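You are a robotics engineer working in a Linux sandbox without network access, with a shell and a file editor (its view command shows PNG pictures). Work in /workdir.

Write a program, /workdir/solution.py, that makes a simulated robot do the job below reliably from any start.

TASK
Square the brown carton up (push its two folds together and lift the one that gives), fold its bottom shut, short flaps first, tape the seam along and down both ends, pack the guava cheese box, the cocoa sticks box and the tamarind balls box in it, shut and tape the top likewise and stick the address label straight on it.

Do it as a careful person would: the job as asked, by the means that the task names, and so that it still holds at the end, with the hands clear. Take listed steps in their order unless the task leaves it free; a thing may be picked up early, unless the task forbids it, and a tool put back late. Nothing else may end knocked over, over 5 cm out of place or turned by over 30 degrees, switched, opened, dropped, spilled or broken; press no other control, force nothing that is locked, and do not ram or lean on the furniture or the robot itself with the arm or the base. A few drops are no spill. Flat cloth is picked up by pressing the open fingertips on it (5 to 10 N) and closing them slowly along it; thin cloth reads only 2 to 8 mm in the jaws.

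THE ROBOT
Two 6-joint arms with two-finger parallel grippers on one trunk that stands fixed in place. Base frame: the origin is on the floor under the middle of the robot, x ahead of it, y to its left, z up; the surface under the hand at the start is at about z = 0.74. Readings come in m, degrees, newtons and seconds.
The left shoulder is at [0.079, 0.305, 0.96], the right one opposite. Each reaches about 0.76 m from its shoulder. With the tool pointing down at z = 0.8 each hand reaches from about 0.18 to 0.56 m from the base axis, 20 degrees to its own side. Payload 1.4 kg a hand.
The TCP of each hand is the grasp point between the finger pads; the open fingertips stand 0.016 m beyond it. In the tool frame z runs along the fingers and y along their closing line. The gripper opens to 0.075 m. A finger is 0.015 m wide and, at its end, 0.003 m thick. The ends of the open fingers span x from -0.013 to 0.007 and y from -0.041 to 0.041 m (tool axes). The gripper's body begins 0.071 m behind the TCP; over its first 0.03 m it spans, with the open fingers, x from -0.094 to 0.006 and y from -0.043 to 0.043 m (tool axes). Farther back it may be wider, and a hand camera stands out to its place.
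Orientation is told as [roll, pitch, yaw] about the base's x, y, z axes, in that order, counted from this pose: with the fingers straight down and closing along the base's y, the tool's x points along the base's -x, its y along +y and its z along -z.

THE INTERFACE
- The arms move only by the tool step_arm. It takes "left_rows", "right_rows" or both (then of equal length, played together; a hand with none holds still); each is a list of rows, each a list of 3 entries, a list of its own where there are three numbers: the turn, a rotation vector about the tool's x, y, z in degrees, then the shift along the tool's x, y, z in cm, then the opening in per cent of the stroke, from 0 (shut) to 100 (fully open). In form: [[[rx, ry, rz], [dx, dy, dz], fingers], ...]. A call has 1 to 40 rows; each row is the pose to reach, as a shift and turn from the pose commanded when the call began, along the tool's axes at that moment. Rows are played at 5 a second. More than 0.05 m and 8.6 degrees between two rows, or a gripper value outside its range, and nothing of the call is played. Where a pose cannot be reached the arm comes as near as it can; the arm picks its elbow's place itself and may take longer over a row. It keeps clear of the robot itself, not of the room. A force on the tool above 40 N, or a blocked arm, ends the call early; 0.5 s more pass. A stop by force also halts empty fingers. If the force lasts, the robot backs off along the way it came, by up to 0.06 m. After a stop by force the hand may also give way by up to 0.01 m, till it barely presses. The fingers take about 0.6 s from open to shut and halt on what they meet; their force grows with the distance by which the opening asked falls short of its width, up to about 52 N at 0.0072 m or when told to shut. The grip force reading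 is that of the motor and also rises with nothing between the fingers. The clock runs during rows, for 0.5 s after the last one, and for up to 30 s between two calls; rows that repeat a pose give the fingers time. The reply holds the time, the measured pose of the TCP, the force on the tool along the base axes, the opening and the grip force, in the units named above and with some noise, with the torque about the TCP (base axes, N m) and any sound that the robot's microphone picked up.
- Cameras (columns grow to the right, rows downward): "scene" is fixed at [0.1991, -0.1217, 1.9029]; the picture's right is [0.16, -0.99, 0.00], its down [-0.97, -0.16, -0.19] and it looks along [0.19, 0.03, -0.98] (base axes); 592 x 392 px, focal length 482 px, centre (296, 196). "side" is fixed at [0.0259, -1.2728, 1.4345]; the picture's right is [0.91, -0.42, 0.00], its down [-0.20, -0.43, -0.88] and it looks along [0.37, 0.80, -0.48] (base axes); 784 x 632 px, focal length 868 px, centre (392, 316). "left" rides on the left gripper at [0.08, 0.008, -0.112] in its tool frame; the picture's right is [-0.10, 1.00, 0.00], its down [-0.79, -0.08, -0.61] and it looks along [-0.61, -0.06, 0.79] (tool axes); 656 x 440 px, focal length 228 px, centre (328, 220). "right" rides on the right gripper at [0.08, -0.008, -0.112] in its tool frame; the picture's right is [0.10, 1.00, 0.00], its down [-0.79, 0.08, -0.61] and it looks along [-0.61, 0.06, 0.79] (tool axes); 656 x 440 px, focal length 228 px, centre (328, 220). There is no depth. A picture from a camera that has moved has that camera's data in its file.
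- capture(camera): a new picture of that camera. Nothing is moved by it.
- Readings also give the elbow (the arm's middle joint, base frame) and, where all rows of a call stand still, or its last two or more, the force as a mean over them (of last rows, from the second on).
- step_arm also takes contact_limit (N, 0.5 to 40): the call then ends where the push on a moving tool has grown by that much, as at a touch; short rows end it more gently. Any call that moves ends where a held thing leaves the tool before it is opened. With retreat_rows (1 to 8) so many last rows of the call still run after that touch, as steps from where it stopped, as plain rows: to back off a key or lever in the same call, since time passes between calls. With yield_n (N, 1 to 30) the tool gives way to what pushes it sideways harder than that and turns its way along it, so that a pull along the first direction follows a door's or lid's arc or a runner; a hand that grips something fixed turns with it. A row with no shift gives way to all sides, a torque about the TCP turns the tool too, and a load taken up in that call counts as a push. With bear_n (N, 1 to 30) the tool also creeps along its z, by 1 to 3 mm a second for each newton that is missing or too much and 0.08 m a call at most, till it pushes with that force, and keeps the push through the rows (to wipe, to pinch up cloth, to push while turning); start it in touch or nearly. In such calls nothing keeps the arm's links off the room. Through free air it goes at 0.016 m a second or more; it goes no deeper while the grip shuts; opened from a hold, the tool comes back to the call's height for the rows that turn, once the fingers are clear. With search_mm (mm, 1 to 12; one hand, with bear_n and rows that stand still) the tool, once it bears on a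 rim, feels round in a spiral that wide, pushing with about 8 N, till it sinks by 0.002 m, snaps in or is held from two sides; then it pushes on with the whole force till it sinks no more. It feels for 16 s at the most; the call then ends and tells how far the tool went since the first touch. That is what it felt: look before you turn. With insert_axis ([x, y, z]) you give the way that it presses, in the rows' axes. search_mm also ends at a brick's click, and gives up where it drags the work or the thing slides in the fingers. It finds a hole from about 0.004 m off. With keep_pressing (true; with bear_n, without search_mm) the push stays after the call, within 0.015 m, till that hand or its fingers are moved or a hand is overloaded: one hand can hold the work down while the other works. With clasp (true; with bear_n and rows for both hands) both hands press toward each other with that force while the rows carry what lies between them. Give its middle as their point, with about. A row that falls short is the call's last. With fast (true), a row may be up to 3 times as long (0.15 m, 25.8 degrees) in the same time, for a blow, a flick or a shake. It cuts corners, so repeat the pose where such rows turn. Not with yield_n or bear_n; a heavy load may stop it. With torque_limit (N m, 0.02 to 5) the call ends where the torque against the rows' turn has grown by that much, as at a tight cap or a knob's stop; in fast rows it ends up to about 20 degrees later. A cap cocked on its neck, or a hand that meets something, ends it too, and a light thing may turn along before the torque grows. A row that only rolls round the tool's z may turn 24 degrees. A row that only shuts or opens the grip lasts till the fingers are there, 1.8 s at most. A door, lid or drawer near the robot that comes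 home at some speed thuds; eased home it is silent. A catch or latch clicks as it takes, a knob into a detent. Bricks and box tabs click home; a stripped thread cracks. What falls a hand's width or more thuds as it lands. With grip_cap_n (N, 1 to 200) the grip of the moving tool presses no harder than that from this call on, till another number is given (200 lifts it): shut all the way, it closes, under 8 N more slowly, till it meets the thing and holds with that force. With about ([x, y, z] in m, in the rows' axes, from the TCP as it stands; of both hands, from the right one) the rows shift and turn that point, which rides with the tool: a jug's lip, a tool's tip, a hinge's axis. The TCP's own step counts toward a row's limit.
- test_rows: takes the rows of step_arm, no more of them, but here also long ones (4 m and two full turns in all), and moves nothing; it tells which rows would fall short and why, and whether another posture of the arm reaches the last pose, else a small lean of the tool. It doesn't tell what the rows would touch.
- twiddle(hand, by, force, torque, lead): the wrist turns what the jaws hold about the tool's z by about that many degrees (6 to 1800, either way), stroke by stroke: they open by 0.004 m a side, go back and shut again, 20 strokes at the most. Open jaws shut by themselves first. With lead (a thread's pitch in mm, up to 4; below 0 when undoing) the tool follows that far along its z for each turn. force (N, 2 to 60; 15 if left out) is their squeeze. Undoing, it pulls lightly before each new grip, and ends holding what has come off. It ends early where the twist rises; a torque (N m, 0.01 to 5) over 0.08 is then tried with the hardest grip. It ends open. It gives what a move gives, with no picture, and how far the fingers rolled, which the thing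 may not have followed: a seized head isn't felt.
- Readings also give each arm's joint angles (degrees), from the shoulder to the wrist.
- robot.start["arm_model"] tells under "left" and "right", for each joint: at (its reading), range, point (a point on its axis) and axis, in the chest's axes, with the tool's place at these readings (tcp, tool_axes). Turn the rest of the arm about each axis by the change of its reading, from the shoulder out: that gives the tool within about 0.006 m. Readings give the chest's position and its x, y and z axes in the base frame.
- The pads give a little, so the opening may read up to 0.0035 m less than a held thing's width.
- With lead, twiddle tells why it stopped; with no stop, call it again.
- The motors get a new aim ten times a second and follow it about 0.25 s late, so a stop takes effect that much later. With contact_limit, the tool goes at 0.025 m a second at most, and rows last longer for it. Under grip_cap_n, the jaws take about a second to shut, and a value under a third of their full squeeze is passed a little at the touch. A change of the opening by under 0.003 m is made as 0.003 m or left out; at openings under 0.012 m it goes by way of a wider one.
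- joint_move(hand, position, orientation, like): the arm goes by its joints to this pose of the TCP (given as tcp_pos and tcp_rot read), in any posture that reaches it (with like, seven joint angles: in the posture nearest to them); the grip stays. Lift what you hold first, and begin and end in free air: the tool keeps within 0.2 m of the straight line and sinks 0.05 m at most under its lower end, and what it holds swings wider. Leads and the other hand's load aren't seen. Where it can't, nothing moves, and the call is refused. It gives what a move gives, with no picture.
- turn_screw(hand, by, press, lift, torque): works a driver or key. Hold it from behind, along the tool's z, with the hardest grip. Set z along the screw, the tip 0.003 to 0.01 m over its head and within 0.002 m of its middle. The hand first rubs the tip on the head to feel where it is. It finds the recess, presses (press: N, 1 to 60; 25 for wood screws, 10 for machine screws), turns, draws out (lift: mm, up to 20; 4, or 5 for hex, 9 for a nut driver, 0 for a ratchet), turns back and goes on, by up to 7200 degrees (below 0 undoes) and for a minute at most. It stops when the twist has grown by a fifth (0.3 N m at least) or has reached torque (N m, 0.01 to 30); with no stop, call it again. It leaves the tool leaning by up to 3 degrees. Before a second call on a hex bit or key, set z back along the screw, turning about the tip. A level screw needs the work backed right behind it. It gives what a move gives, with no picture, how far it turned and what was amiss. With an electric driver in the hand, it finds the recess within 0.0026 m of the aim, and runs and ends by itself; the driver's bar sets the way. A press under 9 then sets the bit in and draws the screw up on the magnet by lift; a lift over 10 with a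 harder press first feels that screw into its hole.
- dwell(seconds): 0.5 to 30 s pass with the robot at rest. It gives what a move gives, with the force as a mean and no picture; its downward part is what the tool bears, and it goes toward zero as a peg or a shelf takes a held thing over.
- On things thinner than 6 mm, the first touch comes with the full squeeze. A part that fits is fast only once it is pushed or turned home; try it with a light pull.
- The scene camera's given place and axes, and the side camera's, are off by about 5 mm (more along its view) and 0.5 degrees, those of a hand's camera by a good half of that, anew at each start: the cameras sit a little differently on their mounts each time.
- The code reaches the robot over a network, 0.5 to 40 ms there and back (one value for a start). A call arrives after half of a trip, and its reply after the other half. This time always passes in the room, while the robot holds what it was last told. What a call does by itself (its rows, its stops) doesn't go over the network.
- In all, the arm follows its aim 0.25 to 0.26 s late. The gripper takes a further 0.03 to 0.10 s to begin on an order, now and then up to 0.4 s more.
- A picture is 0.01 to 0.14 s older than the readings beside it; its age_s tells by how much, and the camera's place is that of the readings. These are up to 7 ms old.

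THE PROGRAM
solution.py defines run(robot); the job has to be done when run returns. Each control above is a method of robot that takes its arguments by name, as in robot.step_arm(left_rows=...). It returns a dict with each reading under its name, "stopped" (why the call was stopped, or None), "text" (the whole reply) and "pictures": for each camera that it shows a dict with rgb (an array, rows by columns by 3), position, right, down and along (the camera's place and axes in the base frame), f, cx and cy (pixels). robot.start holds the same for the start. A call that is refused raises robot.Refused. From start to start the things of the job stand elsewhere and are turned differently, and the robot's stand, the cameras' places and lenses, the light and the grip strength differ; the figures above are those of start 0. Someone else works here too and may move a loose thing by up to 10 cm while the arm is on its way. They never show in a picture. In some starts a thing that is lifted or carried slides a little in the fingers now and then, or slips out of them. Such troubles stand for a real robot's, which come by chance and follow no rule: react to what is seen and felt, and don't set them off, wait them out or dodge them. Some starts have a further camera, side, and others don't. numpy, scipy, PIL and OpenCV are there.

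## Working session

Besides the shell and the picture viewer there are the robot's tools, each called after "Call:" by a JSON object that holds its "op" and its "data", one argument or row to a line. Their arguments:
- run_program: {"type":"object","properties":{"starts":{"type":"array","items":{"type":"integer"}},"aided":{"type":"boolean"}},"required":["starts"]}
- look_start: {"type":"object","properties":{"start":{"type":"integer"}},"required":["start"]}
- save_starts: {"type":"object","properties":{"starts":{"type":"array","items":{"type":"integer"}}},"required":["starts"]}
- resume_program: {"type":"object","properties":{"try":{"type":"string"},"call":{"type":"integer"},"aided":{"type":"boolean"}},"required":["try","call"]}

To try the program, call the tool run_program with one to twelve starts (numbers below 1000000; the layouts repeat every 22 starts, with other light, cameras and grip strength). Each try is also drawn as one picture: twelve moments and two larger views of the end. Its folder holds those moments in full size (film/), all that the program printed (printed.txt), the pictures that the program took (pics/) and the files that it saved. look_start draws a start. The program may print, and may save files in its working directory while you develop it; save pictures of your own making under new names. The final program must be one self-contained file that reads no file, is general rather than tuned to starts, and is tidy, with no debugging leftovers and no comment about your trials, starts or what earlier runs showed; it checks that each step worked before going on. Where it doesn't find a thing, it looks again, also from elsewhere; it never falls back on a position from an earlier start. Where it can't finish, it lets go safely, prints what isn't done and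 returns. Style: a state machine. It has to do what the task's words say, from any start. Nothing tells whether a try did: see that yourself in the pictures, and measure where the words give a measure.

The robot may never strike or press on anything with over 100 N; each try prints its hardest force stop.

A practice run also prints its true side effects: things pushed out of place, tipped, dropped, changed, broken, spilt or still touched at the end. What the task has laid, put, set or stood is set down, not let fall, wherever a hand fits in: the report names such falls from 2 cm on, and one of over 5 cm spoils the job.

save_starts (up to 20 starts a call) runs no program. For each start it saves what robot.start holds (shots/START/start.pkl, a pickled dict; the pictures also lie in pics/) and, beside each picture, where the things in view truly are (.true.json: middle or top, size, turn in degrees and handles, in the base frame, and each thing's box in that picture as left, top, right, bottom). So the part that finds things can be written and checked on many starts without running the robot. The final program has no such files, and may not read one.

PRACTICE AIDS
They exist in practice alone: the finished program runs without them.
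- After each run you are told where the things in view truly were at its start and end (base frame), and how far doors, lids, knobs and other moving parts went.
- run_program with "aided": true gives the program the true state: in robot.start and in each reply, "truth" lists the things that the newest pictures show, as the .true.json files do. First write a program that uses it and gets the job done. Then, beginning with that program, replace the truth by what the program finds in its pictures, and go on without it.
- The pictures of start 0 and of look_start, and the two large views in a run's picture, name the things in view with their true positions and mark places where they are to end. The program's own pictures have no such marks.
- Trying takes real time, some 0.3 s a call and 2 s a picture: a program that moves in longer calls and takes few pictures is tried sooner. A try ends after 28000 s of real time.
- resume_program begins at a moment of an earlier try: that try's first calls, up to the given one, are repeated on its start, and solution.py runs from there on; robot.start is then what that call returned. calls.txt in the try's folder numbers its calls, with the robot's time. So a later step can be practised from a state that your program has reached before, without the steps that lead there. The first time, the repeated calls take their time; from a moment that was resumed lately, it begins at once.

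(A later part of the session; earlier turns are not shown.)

```bash
cd /workdir && sed -n 1,420p parts/h_job.py
```

```text
# ------------------------------------------------------------------------------ the job

class Job(Skills):
    """The states of the job. Each looks at how things stand, and does what is left to do."""

    def __init__(self, robot):
        super().__init__(robot)
        self.bench = self.squaring_place = None
        self.turning_spot = self.zones = None
        self.packed = []

    def run(self, state=0):
        """Go through the states. One that fails is entered again, till its patience is used up."""
        setbacks = collections.Counter()
        while state < len(STATES) and setbacks[state] < PATIENCE:
            name, step = STATES[state]
            try:
                step(self)
                state += 1
            except Moved:
                setbacks[state] += 1
                if self.right.load:
                    self.recover()
            except (Trouble, ValueError, IndexError) as trouble:
                print(f'While trying to {name}: {trouble}.')
                setbacks[state] += 3
                self.recover()
        self.recover()
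        print('Not done: ' + '; '.join(name for name, _ in STATES[state:]) if STATES[state:] else 'Done.')

    # -------------------------------------------------------------------------- getting ready

    def survey(self):
        """Find all things, and calibrate the arms and the cameras on them."""
        rig, world = self.rig, self.world
        self.park(*rig.arms)
        views = [rig.look(rig.scene)]
        world.find_table(views)
        for thing in world.things:
            world.locate(thing, views)
        for arm in rig.arms:
            for pose in self.survey_poses(arm):
                rig.travel(arm, pose)
                views.append(rig.look(arm))
            self.park(arm)
        fingers = [fingertip_term([view for view in views if view.owner is arm]) for arm in rig.arms]
        if self.carton.on_table or world.locate(self.carton, views):
            for arm in rig.arms:
                world.guess_wrist(arm, views)
            for reaches in ((20, 14, 10, 7, 5), (10, 7, 5)):
                world.calibrate(views, [thing for thing in world.things if thing.on_table], reaches, fingers)
                world.orient_flat_carton(views)
        missing = [thing for thing in world.things if not world.locate(thing, views)]
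        if missing or not world.locate_label(views):
            raise Trouble(f'the {(missing + [self.label])[0].name} is not to be seen')
        world.calibrate(views, world.things + [self.label], (6, 4, 3, 2, 2), fingers)
        world.find_table(views)
        self.gun.home = self.gun.x.copy()

    def survey_poses(self, arm, count=10):
        """Poses well above the table, in postures that differ as much as they can."""
        obstacles = self.world.obstacles(floor=TABLE + 0.08)
        sights = [self.carton, self.carton, self.gun if arm is self.right else self.world.feeder]
        targets = [thing.pose.p for thing in sights if thing.on_table] or [BEST_BENCH]
        poses = (viewpoint(RANDOM.choice(targets), aim(*RANDOM.uniform((-110, 15, -150), (110, 90, 150))),
                           RANDOM.uniform(0.25, 0.42)) for _ in range(4000))
        poses = list(itertools.islice((pose for pose in poses if self.rig.ease(arm, [pose], obstacles) > 25), 60))
        q = np.array([arm.joints(pose) for pose in [arm.goal] + poses])
        distances, chosen, tour = norm(q[:, None] - q), [0], [0]
        for _ in range(count):
            chosen.append(distances[chosen].min(0).argmax())
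        while set(chosen) - set(tour):
            tour.append(min(set(chosen) - set(tour), key=lambda k: distances[tour[-1], k]))
        return [poses[k - 1] for k in tour[1:]]

    def lay_out(self):
        """Choose where to square the carton and where to work on it, clear of what has to stay."""
        rig, world, carton = self.rig, self.world, self.carton
        standing = world.obstacles([carton, self.gun, *world.boxes], floor=TABLE - 0.1)
        box = lattice((-0.11, -0.1, 0), (0.11, 0.1, 0.15))
        outside = fold_grip(2).moved((0.02, 0, 0.004))
        swing = [outside, outside.backed(0.04), fold_grip(70), fold_grip(140)]

        def places(turns, weights=1):
            options = itertools.product(grid(BEST_BENCH - (0.03, 0.04, 0), 0.07, 0.11, 0.01), turns)
            options = sorted(options, key=lambda option: norm(np.r_[(option[0] - BEST_BENCH) * weights, option[1] / 400]))
            return (Pose(spot, rz(BENCH_YAW + turn)) for spot, turn in options)

        def room(place, points):
            return min(1000 * standing.gap(placed(place, points)) - 12, 1000 * world.depth_on_top(place.p) - 90)

        def squaring_ease(place):
            return least(lambda: room(place, lattice((-0.235, -0.125, 0), (0.25, 0.125, 0.07))),
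                         lambda: self.fold_stop(place, standing)[1] - 4,
                         lambda: rig.ease(self.right, [place @ pose for pose in swing], standing, 0),
                         lambda: 1000 * world.depth_on_top(place @ outside.p) - 20,
                         lambda: self.plan_haul(Carton.made_up(place, Carton.FRONT), [None], [self.bench], standing)[1])

        self.bench = choose(places([0], (3, 1, 1)), lambda place: min(room(place, box), 1000 * place.p[0] - 390),
                            'find room to work')
        self.squaring_place = choose(places([-3, -7, -11, -15, -19]), squaring_ease, 'find room to square the carton')
        goal = self.flat_goal.p
        self.turning_spot = choose(
            by_distance(grid(goal, 0.14, 0.14, 0.02), goal),
            lambda spot: min(min(1000 * standing.gap(placed(pose, FLAT_SHEET)), 1000 * world.depth_on_top(pose.p) - 60)
                             for pose in self.sliding_path(spot)[1:]), 'turn the flat carton', 25)
        self.zones = [self.bench @ block((-0.2, -0.16, 0), (0.25, 0.4, 0.2)),
                      self.squaring_place @ block((-0.18, -0.15, 0), (0.28, 0.15, 0.2))]
        hand = self.right.balls(self.right.joints(self.squaring_place @ outside), 0)[12:]
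        self.zones += [block(ball[:3] - ball[3] - 0.006, ball[:3] + ball[3] + 0.006) for ball in hand]

    @property
    def flat_goal(self):
        return self.squaring_place @ Pose((Carton.WIDTH / 2, 0, 0))

    def sliding_path(self, spot):
        """The flat carton's poses on its way: to a spot, round on it, and on to its goal."""
        start, goal = self.carton.pose, self.flat_goal
        corners = [start, Pose(spot, start.R), Pose(spot, goal.R), goal]
        if norm(start.turn_to(goal)) < 10:
            corners = [start, goal]
        return [start] + [a.toward(b, share) for a, b in zip(corners, corners[1:]) for share in np.linspace(0.2, 1, 5)]

    def make_room(self):
        """Move the boxes and the tape gun out of the carton's way."""
        gun = self.gun
        zones = self.zones + [pose @ block((-0.21, -0.155, 0), (0.21, 0.155, 0.1))
                              for pose in self.sliding_path(self.turning_spot)[1:]]
        self.keep_clear(zones)
        if Solids(zones).gap(placed(gun.pose, gun.balls)) < -0.005:
            self.move_gun(zones)

    def keep_clear(self, zones=None):
        """Move the boxes that lie where the carton or the hands have to go."""
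        zones = (zones or self.zones) + [self.bench @ END_ROOM]
        self.take_stock()
        for box in sorted(self.world.boxes, key=lambda box: box.x[0]):
            if box.on_table and Solids(zones).gap(placed(box.pose, box.balls)) < -0.008:
                self.set_aside(box, zones)

    def gun_places(self, pose, zones):
        """Free places for the tape gun near a pose; first those from which it can be taken up."""
        places = self.free_places(self.gun, zones, grid(pose.p, 0.14, 0.2, 0.02), pose.yaw + np.arange(0, 66, 5),
                                  margin=0.015, depth=-0.04)
        return sorted(places, key=lambda place: (-(min(self.gun_ease(place), 9) // 3),
                                                 norm(np.r_[place.p - pose.p, pose.turn_to(place) / 600])))

    def move_gun(self, zones):
        gun = self.gun
        if not self.slide_gun(self.gun_places(gun.pose, zones)):
            self.drag_out(gun, gun.CORE.mean((0, 1)),
                          lambda place: any(self.gun_ease(place, grip) > 8 for grip in gun.SLIDING_GRIPS))
        raise Moved('the tape gun has been slid aside')

    def slide_carton(self):
        """Slide and turn the flat carton, stroke by stroke, to where it is to be squared."""
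        for _ in range(16):
            turn = self.carton.pose.turn_to(self.flat_goal)[2]
            spot, tolerance = (self.turning_spot, 0.04) if abs(turn) > 6 else (self.flat_goal.p, 0.012)
            if norm(self.carton.pose.p - spot) > tolerance:
                self.drag_carton(spot)
            elif abs(turn) > 6:
                self.nudge(turn)
            else:
                return
        raise Trouble('the flat carton does not come to its place')

    def drag_carton(self, spot):
        """Drag the flat carton under two fingertips to a spot."""
        rig, carton, arm = self.rig, self.carton, self.right
        obstacles = self.world.obstacles(but=[carton])

        def way(shift):
            middle = arm.upright((carton.pose.p + spot) / 2 + (shift, 0, 0.009))
            return [middle.moved(half * (spot - carton.pose.p)) for half in (-0.5, 0.5)]

        shift = choose((0, -0.03, 0.03, -0.06, 0.06, -0.09, 0.09), lambda shift: rig.ease(arm, way(shift), obstacles),
                       'drag the carton')
        carton.shear(2)
        self.drag(carton, arm, lambda: way(shift), FULL_OPENING, 6)

    def nudge(self, turn):
        """Turn the flat carton by a part of an angle, pushing at its edge next to a corner."""
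        rig, carton = self.rig, self.carton
        obstacles, standing = (self.world.obstacles([carton], floor) for floor in (TABLE - 0.01, TABLE - 0.1))

        def stroke(arm, point, inward, angle):
            pivot = Pose(np.cross(UP, inward) * 0.11 ** 2 / np.cross(point, inward)[2])
            places = [carton.pose @ pivot.turned(rz(share * angle)) @ pivot.inverse() for share in np.linspace(0, 1, 5)]
            tips = [places[0] @ (point - 0.028 * inward)] + [place @ (point - 0.002 * inward) for place in places]
            return places, [arm.upright(tip + 0.002 * UP) for tip in tips]

        def ease(option):
            places, way = stroke(*option)
            return min(rig.ease(option[0], way + [way[0].raised(HOVER), way[-1].raised(HOVER)], obstacles, 0),
                       1000 * self.world.depth_on_top(places[-1].p) - 50,
                       *[1000 * standing.gap(placed(place, FLAT_SHEET)) for place in places[1:]])

        sense = np.sign(turn)
        pushes = [(arm, end * np.array(point), end * np.array(inward)) for arm in rig.arms[::-1] for end in (1, -1)
                  for point, inward in (((0.145, -0.122 * sense, 0), (0, sense, 0)),
                                        ((0.177, 0.095 * sense, 0), (-1, 0, 0)))]
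        pushes.sort(key=lambda push: norm(stroke(*push, 20 * sense)[0][-1].p - self.turning_spot))
        option = choose([(*push, sense * min(abs(turn), most)) for most in (35, 20, 10) for push in pushes],
                        ease, 'turn the flat carton', 12)
        arm = option[0]
        self.park(rig.other(arm))
        self.approach(carton, {arm: stroke(*option)[1][0].raised(HOVER)}, 0)
        places, way = stroke(*option)
        self.close_in({arm: [way[0].raised(0.012)] + way})
        rig.move(arm, way[-1].raised(HOVER))
        carton.put(places[-1])
        self.find(carton, arm)

    # -------------------------------------------------------------------------- the carton

    def square(self):
        """Open the carton, and bend it as far past square as it then springs back."""
        carton = self.carton
        self.keep_clear()
        for jaws in (0.005, 0.008, 0.003) * 3:
            if carton.handled:
                self.measure_corner()
                if carton.corner < SQUARE:
                    self.bring_back()
            if carton.corner >= SQUARE:
                return
            if carton.corner < NEARLY_FLAT:
                self.slide_carton()
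            self.push_folds(jaws if carton.corner < NEARLY_FLAT else 0.022)
        raise Trouble('the carton does not stay square')

    def bring_back(self):
        """Bring the lying carton back to where it is squared; one that has hardly opened is pressed flat."""
        carton, left = self.carton, self.left
        way = (carton.base.inverse() @ self.squaring_place.p)[0]
        if carton.corner < NEARLY_FLAT:
            self.drag_carton(self.flat_goal.p)
        elif way > 0.03:
            stop = self.stop_fold({}, 0).moved(way * carton.base.R[:, 0])
            self.rig.move(left, stop, stop.backed(0.05), speed=0.05)
            carton.put(carton.pose @ Pose((way, 0, 0)))
            self.look_over()

    def stop_fold(self, other_hand, jaws):
        """Set the left fingertips down behind the fold, while the other hand may wait at a pose."""
        carton, left = self.carton, self.left
        stop = self.fold_stop(carton.base, self.world.obstacles([carton], TABLE - 0.1))[0]
        if not stop:
            raise Trouble('the left hand does not reach the fold')
        self.approach(carton, {left: (carton.base @ stop).backed(0.01).raised(0.04), **other_hand},
                      {left: 0, self.right: jaws})
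        self.touch_down(left, carton.base @ stop)
        return carton.base @ stop

    def fold_stop(self, base, obstacles):
        """The left hand's pose behind the fold that stays on the table, in the base's frame; and its ease."""
        stops = [tip_at((-Carton.LENGTH / 2 - 0.007, 0, 0.0015), aim(azimuth, 55, -90)) for azimuth in (0, 8, 16, 24)]
        return best_of(stops, lambda stop: self.rig.ease(self.left, [base @ stop], obstacles, 0), 12)

    def push_folds(self, jaws, bend=137):
        """Push the two folds together, lift the one that gives and swing it over to an angle.

        The flat carton gives only to a push between its two layers: the lower finger slides on the
        table, and the jaws stand so far open that the upper one meets that gap. A fold that has
        risen already is taken between the two fingertips.
        """
        rig, carton, left, right = self.rig, self.carton, self.left, self.right
        start = carton.corner
        flat = start < NEARLY_FLAT

        def fold(corner):
            return carton.base @ fold_grip(corner).moved((0, 0, 0.003) if flat else (-0.006, 0, 0.002))

        def pushed(corner, effort):
            push, down = (effort * np.interp(corner, FOLD_FORCES[0], forces) for forces in FOLD_FORCES[1:])
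            return {left: stop.pressing(0.9 * push * outward - 6 * UP),
                    right: fold(corner).pressing(-push * outward - down * UP)}

        def swing(first, last, arms=rig.arms, effort=1):
            corners = np.linspace(first, last, 8)
            rig.move_together({arm: [pushed(corner, effort)[arm] for corner in corners] for arm in arms}, 0.04)
            return norm(left.pose @ TIP - right.pose @ TIP)

        def gives():
            edge = carton.base @ fold_grip(2)
            edge = edge.raised(self.touch_down(right, edge.moved(0.014 * outward)) - 0.002)
            rig.move_together({left: [stop.pressing(5 * outward - 5 * UP)],
                               right: [edge.pressing(-6 * outward - 3 * UP)]}, 0.03)
            span = swing(2, 2, effort=0.6)
            swing(10, 15, effort=1.15)
            return span - swing(20, 45) > 0.012

        def give_up(corner):
            rig.move(right, *map(fold, np.linspace(corner, 12, 8)), fold(12).moved(0.045 * outward), speed=0.05)
            rig.move_together({arm: [arm.goal.raised(0), arm.goal.backed(0.02).raised(0.02)] for arm in rig.arms})

        stop = self.stop_fold({right: fold(start).backed(0.05)}, jaws)
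        outward, carton.handled = carton.base.R[:, 0], True
        if not flat:
            self.close_in({right: [fold(start).backed(0.025), fold(start)]})
        elif not gives():
            return give_up(45)
        swing(45 if flat else start, 94)
        if right.lag[2] > 0.007:
            return give_up(94)
        rig.move(left, stop, stop.backed(0.02))
        carton.shear(94)
        self.park(left)
        swing(94, 112, [right])
        if right.lag[2] > 0.007:
            return give_up(112)
        swing(112, bend, [right])
        rig.call('dwell', seconds=CREASING_TIME)
        rig.move(right, *[fold(corner).pressing(-down * UP) for corner, down in np.linspace((bend, 4), (92, 0), 6)],
                 fold(88).backed(0.06), speed=0.06)
        carton.shear(88)

    def measure_corner(self):
        """See at what angle the walls of the lying carton have come to rest."""
        rig, world, carton = self.rig, self.world, self.carton
        for arm in rig.arms:
            self.face(arm, carton.base.p + 0.07 * UP)
        views = [rig.look(owner) for owner in (rig.scene, *rig.arms)]
        evidence, believed = world.evidence(carton, views), carton.x

        def match(corner):
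            carton.x = believed.copy()
            carton.shear(corner)
            carton.sigma[3] = 15
            world.locate(carton, views)
            world.fit_shape(views)
            return outline_match(evidence) - 0.4

        corner = best_of((carton.corner, *range(92, 0, -15)), match, 0.25)[0]
        if corner is None:
            carton.x, carton.handled = believed, True
            raise Trouble('the carton cannot be made out')
        match(corner)

    def carry(self, beds, places):
        """Carry the carton by a flap to one of these places, to lie on one of these walls or to stand."""
        rig, carton = self.rig, self.carton
        plan = self.plan_haul(carton, beds, places)[0]
        if not plan:
            raise Trouble('there is no way to carry the carton')
        place, lift, haul = plan
        arm, after, body = haul.arm, haul.pinch.carton.at(place), carton.middle.inverse() @ haul.start
        helper = rig.other(arm)
        self.park(helper)
        self.approach(carton, {arm: haul.way_in()[0]}, Pinch.JAWS)
        haul.start = carton.middle @ body
        ready, taken = haul.way_in()[1:]
        if haul.pinch.by_end:
            self.wedge_in(arm, ready, taken)
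        else:
            self.close_in({arm: [ready, taken]})
        self.pinch(arm)
        self.unbrace(helper)
        rig.move(arm, *[frame @ haul.pinch.pose for frame in haul.flight(after.middle, lift)])
        down, clear = haul.way_out(after.middle)
        rig.move(arm, down, speed=0.04)
        carton.x, carton.bed = after.x, after.bed
        if haul.pinch.by_end:
            self.brace(helper, [down, clear])
        rig.grip(arm, 0.014 if haul.pinch.by_end else Pinch.JAWS)
        rig.move(arm, clear)
        self.unbrace(helper)
        if carton.bed is None:
            carton.name_sides(BENCH_YAW)
        self.look_over()

    def centre(self, slack=0.012):
        """Set the standing carton on the bench, unless it stands there."""
        if not self.carton.pose.is_near(self.bench, slack, 250 * slack):
            self.carry([None], [self.bench, self.bench.turned(rz(180))])

    def tumble(self, *beds):
        """Give the carton a quarter turn, on to one of these walls or to stand."""
        turns = sorted(range(0, 360, 15), key=lambda turn: abs(nearest(turn, 0)))
        self.carry(beds, [self.bench @ Pose((0, -back, 0), rz(turn)) for back in (0, 0.03, 0.06) for turn in turns])

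    def push_into_reach(self):
        """Push the lying carton away along an arc, till a hand has room to take its upper flap."""
        rig, carton, arm = self.rig, self.carton, self.right
        obstacles = self.world.obstacles([carton], TABLE - 0.1)

        def places(length, radius):
            pivot = Pose((radius, 0, 0))
            return [carton.pose @ pivot.turned(rz(-math.degrees(arc / radius))) @ pivot.inverse()
                    for arc in np.linspace(0, length, 5)]

        def way(length, radius):
            fingers = tip_at((-0.1 ** 2 / radius, -0.135, 0.132), aim(90, 88))
            return [carton.pose @ fingers.moved((0, -0.02, 0))] + [place @ fingers for place in places(length, radius)]

        def ease(arc):
            return least(lambda: min(1000 * obstacles.gap(placed(place, carton.balls)) for place in places(*arc)[2:]) - 5,
                         lambda: rig.ease(arm, way(*arc), obstacles),
                         lambda: self.plan_haul(carton.at(places(*arc)[-2]), [None], [self.bench])[1])

        arc = choose(itertools.product((0.02, 0.035, 0.05, 0.07, 0.1), (0.2, 0.13, 0.4, 2)), ease, 'get at the carton', 5)
        self.park(self.left)
        self.approach(carton, {arm: way(*arc)[0].raised(0.035)}, FULL_OPENING)
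        poses = way(*arc)
        self.close_in({arm: poses + [poses[-2].raised(0.03)]})
        carton.put(places(*arc)[-1])
        self.look_over()

    def stand_up(self):
        carton = self.carton
        self.keep_clear()
        if carton.bed == carton.FRONT and self.plan_haul(carton, [None], [self.bench])[1] < 2:
            self.push_into_reach()
            raise Moved('the carton has been pushed into reach')
        if carton.bed is not None:
            self.tumble(None)
        self.centre()

    def lay_on_end(self):
```

```bash
cd /workdir && sed -n 420,812p parts/h_job.py
```

```text
    def lay_on_end(self):
        self.keep_clear()
        if self.carton.bed is None:
            self.tumble(Carton.LEFT, Carton.RIGHT)

    # -------------------------------------------------------------------------- the flaps

    def fold_flaps(self):
        """Fold the short flaps in, and the long ones over them till they hold them down."""
        carton = self.carton
        self.keep_clear()
        if carton.upper[::2].min() < 60 or self.measure_long_flaps().max() < 12:
            carton.upper[::2] = np.minimum(carton.upper[::2], 45)
            self.centre(0.025)
            self.fold_short_flaps()
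        self.fold_long_flaps()
        if self.measure_long_flaps().min() < 33:
            raise Trouble('the flaps do not stay folded')

    def measure_long_flaps(self):
        """See at what angles the long flaps have come to rest."""
        carton, views = self.carton, self.look_over()
        evidence = self.world.evidence(carton, views)

        def fits(k, angle):
            carton.upper[k] = angle
            return outline_match(evidence)

        for k in (carton.FRONT, carton.BACK) * 2:
            carton.upper[k] = max(range(0, 49, 4), key=functools.partial(fits, k))
        self.world.fit_shape(views)
        return carton.upper[1::2]

    def fold_short_flaps(self):
        """Push both short flaps in at once, and lay the right hand's slanted edge across both."""
        rig, carton, left, right = self.rig, self.carton, self.left, self.right

        def push(arm, angle):
            flap = carton.flap(1 - arm.side, angle)
            axes = carton.pose.R @ (aim(10, 36) if arm is left else aim(180, 52, 180))
            pose = tip_at(flap @ (-0.006, 0, 0.052), axes)
            return pose.pressing(np.interp(angle, (0, 10, 100), (0, 2, 4.5)) * flap.R[:, 0])

        self.approach(carton, {arm: push(arm, -35) for arm in rig.arms}, 0)
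        self.close_in({arm: [push(arm, angle) for angle in (-15, 0, 10, 24)] for arm in rig.arms}, 0.015)
        rig.move_together({arm: [push(arm, angle) for angle in np.linspace(32, 94 - 4 * arm.side, 8)]
                           for arm in rig.arms}, 0.04)
        across = tip_at(carton.rim @ (-0.05, -0.021, 0.001), right.goal.R)
        rig.move(right, right.goal.raised(0.04), across.raised(0.06), across.raised(0.04),
                 across.pressing(-4 * UP, SLANT), speed=0.07)
        rig.move_together({left: [push(left, 70)], right: [across.pressing(-9 * UP, (TIP + SLANT) / 2)]}, 0.04)
        rig.move(left, left.goal.backed(0.07))
        carton.upper[::2] = 88

    def fold_long_flaps(self):
        """Fold the long flaps flat, and let them spring back.

        A push slides the carton unless the other hand holds it. So the left hand takes the far flap
        by its end and turns it halfway, the right pushes the near one down, and the left opens
        and bears down on both.
        """
        rig, carton, left, right = self.rig, self.carton, self.left, self.right
        obstacles, first = self.world.obstacles(but=[carton]), carton.upper[carton.BACK]
        first *= first > 8

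        def hold(dip, angle, turn=0, jaws=carton.CARD):
            axes = carton.flap(carton.BACK, angle - turn).R @ rx(270 - dip - turn / 6) @ rz(90)
            return tip_at(carton.flap(carton.BACK, angle) @ (-0.002, -0.08, 0.047), axes, FINGER_EDGE + (0, jaws / 2, 0))

        def bearing(angle, *rest, pull=0):
            pose, (down, lever) = hold(dip, angle, *rest), (np.interp(angle, CREASE[0], row) for row in CREASE[1:])
            return pose.pressing(carton.pose.R @ (0, -pull, -down),
                                 pose.inverse() @ carton.flap(carton.BACK, 90) @ (0, -0.07, lever))

        def push(azimuth, angle, force=0):
            flap = carton.flap(carton.FRONT, angle)
            pose = tip_at(flap @ (-0.003, 0.015, 0.054), carton.pose.R @ aim(azimuth, 55), (0.004, 0, 0.016))
            return pose.pressing(force * flap.R[:, 0])

        def ease(dip):
            turns = ((first, 0), (20, 0), (40, 0), (60, 0), (58, 18), (64, 32), (78, 62), (90, 90))
            return rig.ease(left, [hold(dip, first).backed(0.055)] + [hold(dip, *turn) for turn in turns],
                            obstacles, FLAP_JAWS)

        dip = choose(range(8, 39, 3), ease, 'take the far flap', 2)
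        azimuth = choose((150, 135, 165, 120), lambda azimuth: rig.ease(right, [push(azimuth, -30), push(azimuth, 90)],
                                                                        obstacles, 0), 'push the near flap')
        rig.travel(left, hold(dip, first).backed(0.055), FLAP_JAWS)
        planned = carton.pose
        self.find(carton, left)
        if not carton.pose.is_near(planned, 0.03, 15):
            raise Trouble('the carton has slipped away')
        self.close_in({left: [hold(dip, first).backed(0.04), hold(dip, first)]})
        self.pinch(left)
        rig.move(left, *map(bearing, np.linspace(first, 40, 8)), speed=0.04)
        if right.goal.wrench.any():
            rig.move(right, right.goal.raised(0.02), right.goal.raised(0.1))
        rig.move(left, bearing(50), bearing(60), speed=0.04)
        carton.upper[carton.BACK] = 60
        rig.travel(right, push(azimuth, -30), 0)
        self.close_in({right: [push(azimuth, -15), push(azimuth, 0), push(azimuth, 10, 3)]}, 0.03)
        force = 5
        for angle in (17, 24, 31, 39, 47, 56, 65, 74, 83, 92, 92):
            rig.move_together({left: [bearing(np.clip(90 - angle, 50, 60), pull=0.7 * force * cos_sin(angle)[0])],
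                               right: [push(azimuth, angle, force)]}, 0.04)
            force += np.clip(200 * (right.lag - left.lag) @ carton.flap(carton.FRONT, angle).R[:, 0], -1.5, 1.5) + 0.3
        left.jaws = carton.CARD
        rig.move(left, bearing(52, 4, FLAP_JAWS / 2, pull=1.5), bearing(58, 18, FLAP_JAWS, pull=2.5),
                 speed=0.02, jaws=FLAP_JAWS)
        rig.move(left, *[bearing(angle, turn, FLAP_JAWS, pull=pull)
                         for angle, turn, pull in np.linspace((64, 32, 2.5), (92, 92, 1), 4)], speed=0.04)
        rig.move_together({left: [hold(dip + (92 - angle) / 6, angle, angle, FLAP_JAWS) for angle in (75, 60, 45)],
                           right: [push(azimuth, angle) for angle in (75, 60, 45)]}, 0.04)
        rig.move_together({arm: [arm.goal.backed(0.04).raised(0.03)] for arm in rig.arms})
        carton.upper[1::2] = 43

    # -------------------------------------------------------------------------- the tape

    def tape(self):
        """Tape the seam in one strip: up the right wall, along the top and down the left wall."""
        rig, carton, left, right = self.rig, self.carton, self.left, self.right
        self.take_gun()
        strip = Strip(rig, carton)
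        rig.move(right, right.goal.raised(HOVER))

        def flatten(height):
            return tip_at(carton.rim @ (-0.07, 0, height), carton.pose.R @ aim(0, 32), FINGER_EDGE)

        rig.travel(right, strip.gun_at(strip.UP_WALL[0] + (0.05, 0, 0)))
        self.approach(carton, {left: flatten(0.06).backed(0.07)}, 0.07)
        if strip.seat.follow() > 8:
            raise Moved('the tape gun has turned in the jaws')
        self.close_in({left: [flatten(0.065), flatten(0.04)]})
        rig.move(left, flatten(0.025).pressing(-8 * UP), flatten(0.002).pressing(-21 * UP), speed=0.04, jaws=0.03)
        rig.move(right, strip.gun_at(strip.UP_WALL[0] + (0.015, 0, 0)))
        strip.roll(strip.UP_WALL, 2)
        strip.round_corner(strip.UP_WALL, strip.FIRST_HALF)
        strip.roll(strip.FIRST_HALF, 8)
        rig.move(left, flatten(0.002), flatten(0.04))
        carton.upper[:] = 90
        self.park(left)
        strip.roll(strip.SECOND_HALF, 14)
        strip.round_corner(strip.SECOND_HALF, strip.down_wall)
        self.brace(left, [right.goal] + [strip.gun_at(place, strip.PUSH) for place in strip.down_wall],
                   offsets=(-0.01, -0.04, -0.07, 0.04))
        strip.roll(strip.down_wall, 17)
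        rig.move(right, strip.gun_at(strip.down_wall[1] - (0.015, 0, 0)))
        self.unbrace(left)
        strip.cut()

    def take_gun(self):
        self.put_gun_down()
        if self.gun_ease(self.gun.pose) < 3:
            self.move_gun(self.zones[:1])
        self.take(self.right, self.gun, Gun.GRIP)

    def put_gun_down(self):
        if self.right.load:
            self.put_down(self.right, self.gun.pose)
        if self.gun.handled:
            self.find(self.gun, self.right)

    def put_gun_back(self):
        """Slide the tape gun to where it lay at first; from too far off it is carried there."""
        gun, right = self.gun, self.right
        self.put_gun_down()
        home = Pose((*gun.home[:2], TABLE), rz(gun.home[2]))
        if gun.pose.is_near(home, 0.025, 12):
            return
        places = [home.toward(gun.pose, share) for share in (0, 0.1, 0.2)]
        if not (gun.pose.is_near(home, 0.26, 75) and self.slide_gun(places)):
            nearby = self.gun_places(home, self.carton.bulk())[0]
            if gun.pose.is_near(nearby, 0.04, 20):
                print('The tape gun lies as near its place as the hand can bring it.')
                return
            self.take_gun()
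            self.rig.move(right, right.goal.raised(0.03))
            self.put_down(right, nearby)
        raise Moved('the tape gun has been moved back')

    # -------------------------------------------------------------------------- the boxes

    def packing_grip(self, box, place, obstacles):
        """The grip by which the right hand can take a box from a place to pack it; and its ease."""
        return best_of(map(box.end_grip, (0, 180)), lambda grip: self.rig.ease(
            self.right, column(place @ grip), obstacles, box.jaws))

    def set_aside(self, box, zones):
        """Move a box to a free place; if it can be done, to one well inside the table from which it can be packed."""
        standing = self.carton if self.carton.bed is None else Carton.made_up(self.bench, None)
        obstacles = self.world.obstacles([box, self.carton], also=[standing])
        spots = by_distance(grid((0.35, 0.0), 0.2, 0.46, 0.02), HANDOVER)
        places = list(self.free_places(box, zones, spots, range(-90, 270, 30)))
        handy = (place for place in places if self.packing_grip(box, place, obstacles)[1] >= 8)

        def risk(place):
            return np.digitize(self.world.depth_on_top(place @ box.parts).min(), (0.04, 0.03, 0.02))

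        self.carry_box(box, sorted(itertools.islice(handy, 300), key=risk), sorted(places, key=risk))

    def pack(self):
        """Put the handiest box in the carton: the first two at its ends, the third between them."""
        rig, world, carton, arm = self.rig, self.world, self.carton, self.right
        if any(self.note_if_packed(box) for box in world.boxes if box.on_table and box.handled):
            return
        self.take_stock()
        end = (1, -1, 0)[len(self.packed)]
        grips = {box: self.packing_grip(box, box.pose, world.obstacles([box]))
                 for box in world.boxes if box not in self.packed}
        box = min(grips, key=lambda box: (grips[box][1] < 2) * norm(box.pose.p - HANDOVER))
        grip, ease = grips[box]

        def way(last_lean):
            near, far = 0.036 * end, (0.0805 - box.size[1] / 2) * end
            return [tip_at(carton.rim @ (x, -0.034, z), carton.pose.R @ ry(-6 * end) @ aim(90, 90 - lean))
                    for x, z, lean in ((near, 0.125, 12), (near, 0.1, 10), (near, -0.007, 5), (far, -0.04, last_lean),
                                       (far, -0.06, last_lean))]

        if ease < 2:
            self.set_aside(box, carton.bulk())
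            raise Moved(f'the {box.name} has been brought within reach')
        self.park(self.left)
        self.take(arm, box, grip, BOX_GRIP)
        rig.move(arm, arm.goal.raised(HOVER))
        lean = choose((0, 3, 6), lambda lean: min(map(arm.slack, way(lean))), 'reach into the carton', 3)
        self.approach(carton, {arm: way(lean)[0]}, 0)
        poses = way(lean)
        self.close_in({arm: poses[1:]})
        arm.load, box.on_table = None, True
        rig.grip(arm, box.size[1] + 0.01)
        rig.move(arm, *poses[-2::-1])
        if not self.note_if_packed(box):
            raise Trouble(f'the {box.name} is not to be seen in the carton')

    def note_if_packed(self, box):
        """Look into the carton for a box, from one place after another."""
        def views():
            yield self.rig.look(self.right)
            self.park(self.right)
            yield self.rig.look(self.rig.scene)
            self.face(self.right, self.carton.rim.p, (75, 65), (0.3, 0.26))
            yield self.rig.look(self.right)

        if any(self.world.shows_packed(box, view) for view in views()):
            box.on_table, self.carton.filled = False, True
            self.packed.append(box)
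        return box in self.packed

    # -------------------------------------------------------------------------- the label

    def take_label(self):
        """Pinch the label's free end and peel it off; first drag the carton aside if it is in the way."""
        rig, world, carton, label, arm = self.rig, self.world, self.carton, self.label, self.left
        aside = self.bench.R[:, 0]

        def way_in(tilt, grip):
            pose = label.pose @ label.stance @ label.tipped(tilt, -0.015) @ grip
            return [pose.backed(0.04), pose.backed(0.03), pose.backed(label.FREE * (cos_sin(tilt)[0] - 1)), pose]

        def jaws(tilt):
            return 0.02 + 2 * label.FREE * cos_sin(tilt)[1]

        def way_out(pose):
            return [pose.backed(0.03).raised(0.03), pose.backed(0.03).raised(0.07)]

        def ease(option):
            (shift, tilt), slant, roll = option
            moved, grip = carton.at(carton.pose.moved(shift * aside)), label.grip(slant, roll)
            obstacles, standing = world.obstacles([label, carton], also=[moved]), world.obstacles([carton], TABLE - 0.1)
            return (1 if shift else 2.5) * least(
                lambda: rig.ease(arm, way_in(tilt, grip), obstacles, jaws(tilt)),
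                lambda: min(map(arm.slack, way_out(way_in(tilt, grip)[-1]))),
                lambda: rig.ease(arm, [moved.rim @ LABEL_PLACE @ LABEL_LAYING @ grip], obstacles, 0.015),
                lambda: 1000 * standing.gap(placed(moved.pose, moved.balls)) + 50 * (not shift))

        def drag():
            first = self.right.upright(carton.rim @ (0.03, 0, 0))
            return [first, first.moved((shift + 0.01) * aside)]

        plans = sorted(itertools.product((0, 0.05, 0.1, 0.14), (18, 26, 34, 42)), key=lambda plan: plan[1] + 80 * plan[0])
        self.park(self.right)
        self.face(arm, world.feeder.pose @ label.SEAT @ label.stance.p, distances=(0.22, 0.28))
        if not world.locate_label(self.find(world.feeder, arm)):
            raise Trouble('the label is not on its feeder')
        (shift, tilt), slant, roll = choose(itertools.product(plans, (0, 10, -10, 20, -20, 30), (-90, 90)),
                                            ease, 'take the label', 7)
        if shift:
            self.drag(carton, self.right, drag, BRACE_JAWS, 9)
            raise Moved('the carton has been dragged aside')
        grip = label.grip(slant, roll)
        ready, *way, taken = way_in(tilt, grip)
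        self.approach(world.feeder, {arm: ready}, jaws(tilt))
        self.close_in({arm: way}, 0.03)
        rig.move(arm, taken, speed=0.006, jaws=0.014)
        rig.grip(arm, 0)
        arm.load, arm.grip, label.on_table = label, grip, False
        rig.move(arm, *way_out(taken), speed=0.04)

    def lay_label(self):
        """Fetch the label, lay its far end on the carton, hold it there and let go."""
        rig, world, carton, left, right = self.rig, self.world, self.carton, self.left, self.right
        if not left.load:
            if not self.label.on_table and any(world.see_label(carton.rim @ LABEL_PLACE, view) for view in self.look_over()):
                return
            self.take_label()
        self.approach(carton, {left: (carton.rim @ LABEL_PLACE @ LABEL_LAYING @ left.grip).raised(0.04),
                               right: self.dab(0.03, 0)[0].raised(HOVER)}, 0)
        held = world.see_label(left.pose @ left.grip.inverse(), rig.look(right))
        if not held:
            left.load = None
            raise Trouble('the label is not in the hand')
        pose = carton.rim @ LABEL_PLACE @ LABEL_LAYING @ held.inverse() @ left.pose
        self.close_in({left: [pose.raised(0.025), pose]}, 0.03)
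        self.close_in({right: self.dab(0.03, 0)}, 0.03)
        left.load = None
        rig.grip(left, 0.015)
        rig.move(left, pose.backed(0.05), speed=0.04)
        if not world.see_label(carton.rim @ LABEL_PLACE, rig.look(right)):
            rig.grip(left, 0)
            left.load = self.label
            raise Trouble('the label has not stayed on the carton')

    def dab(self, x, y):
        """The right hand's way down on to a point of the label."""
        pose = self.right.upright(self.carton.rim @ LABEL_PLACE @ (x, y, 0))
        return [pose.raised(0.012), pose.raised(-0.002).pressing(-8 * UP)]

    def press_label(self):
        rig, carton, arm = self.rig, self.carton, self.right
        self.park(self.left)
        rig.move(arm, arm.goal.raised(0.04))
        self.approach(carton, {arm: self.dab(0.03, 0)[0].raised(0.03)}, 0)
        for spot in itertools.product((0.03, 0, -0.03), (0, 0.02, -0.02)):
            rig.move(arm, arm.goal.raised(0.015), *self.dab(*spot), speed=0.04)
        rig.move(arm, arm.goal.raised(HOVER))
        seen = self.world.see_label(carton.rim @ LABEL_PLACE, rig.look(arm))
        if not seen or not seen.is_near(carton.rim @ LABEL_PLACE, 0.02, 8):
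            raise Trouble('the label is not seen straight on the carton')

    def look_over(self):
        for arm in self.rig.arms:
            self.face(arm, self.carton.rim.p)
        views = self.find(self.carton, *self.rig.arms)
        self.world.fit_shape(views)
        return views


PATIENCE = 18
CREASING_TIME = 8
NEARLY_FLAT, SQUARE = 10, 87
BEST_BENCH = np.array([0.425, -0.11, TABLE])
BENCH_YAW = -90
END_ROOM = block((0, -0.15, 0), (0.33, 0.15, 0.2))
SLANT = np.array([-0.094, 0, -0.05])
FINGER_EDGE = np.array([0.007, 0, 0.016])
FLAP_JAWS = 0.04
CREASE = ((0, 10, 48, 90), (0, 1.5, 7.5, 12), (0.07, 0.07, 0.037, 0.047))
LABEL_PLACE = Pose((0, -0.035, Carton.CARD / 2))
LABEL_LAYING = Label.tipped(21, 0.035)
HANDOVER = np.array([0.33, 0.09, TABLE])
FLAT_SHEET = lattice((-0.178, -0.122, 0), (0.178, 0.122, 0))
FOLD_FORCES = ((2, 15, 30, 45, 65, 94, 115, 137), (15, 15, 12, 8, 6, 3.5, 0.5, 0), (0, 1, 2, 3, 5, 10, 9, 9))


def fold_grip(corner):
    """The pose that pushes at the free fold, in the frame of the wall on the table."""
    c, s = cos_sin(corner)
    return tip_at((Carton.LENGTH / 2 + Carton.WIDTH * c, 0, Carton.WIDTH * s - 0.0034), aim(180, 45, 90))


STATES = [('survey the table', Job.survey),
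          ('lay out the work', Job.lay_out),
          ('make room', Job.make_room),
          ('slide the flat carton into reach', Job.slide_carton),
          ('square the carton up', Job.square),
          ('stand it on its top', Job.stand_up),
          ('fold the bottom shut', Job.fold_flaps),
          ('tape the bottom', Job.tape),
          ('put the tape gun down', Job.put_gun_down),
          ('lay the carton on its end', Job.lay_on_end),
          ('stand it on its bottom', Job.stand_up),
          ('pack the first box', Job.pack),
          ('pack the second box', Job.pack),
          ('pack the third box', Job.pack),
          ('fold the top shut', Job.fold_flaps),
          ('tape the top', Job.tape),
          ('put the tape gun back', Job.put_gun_back),
          ('lay the label on', Job.lay_label),
          ('press the label down', Job.press_label)]


def run(robot):
    Job(robot).run()
```

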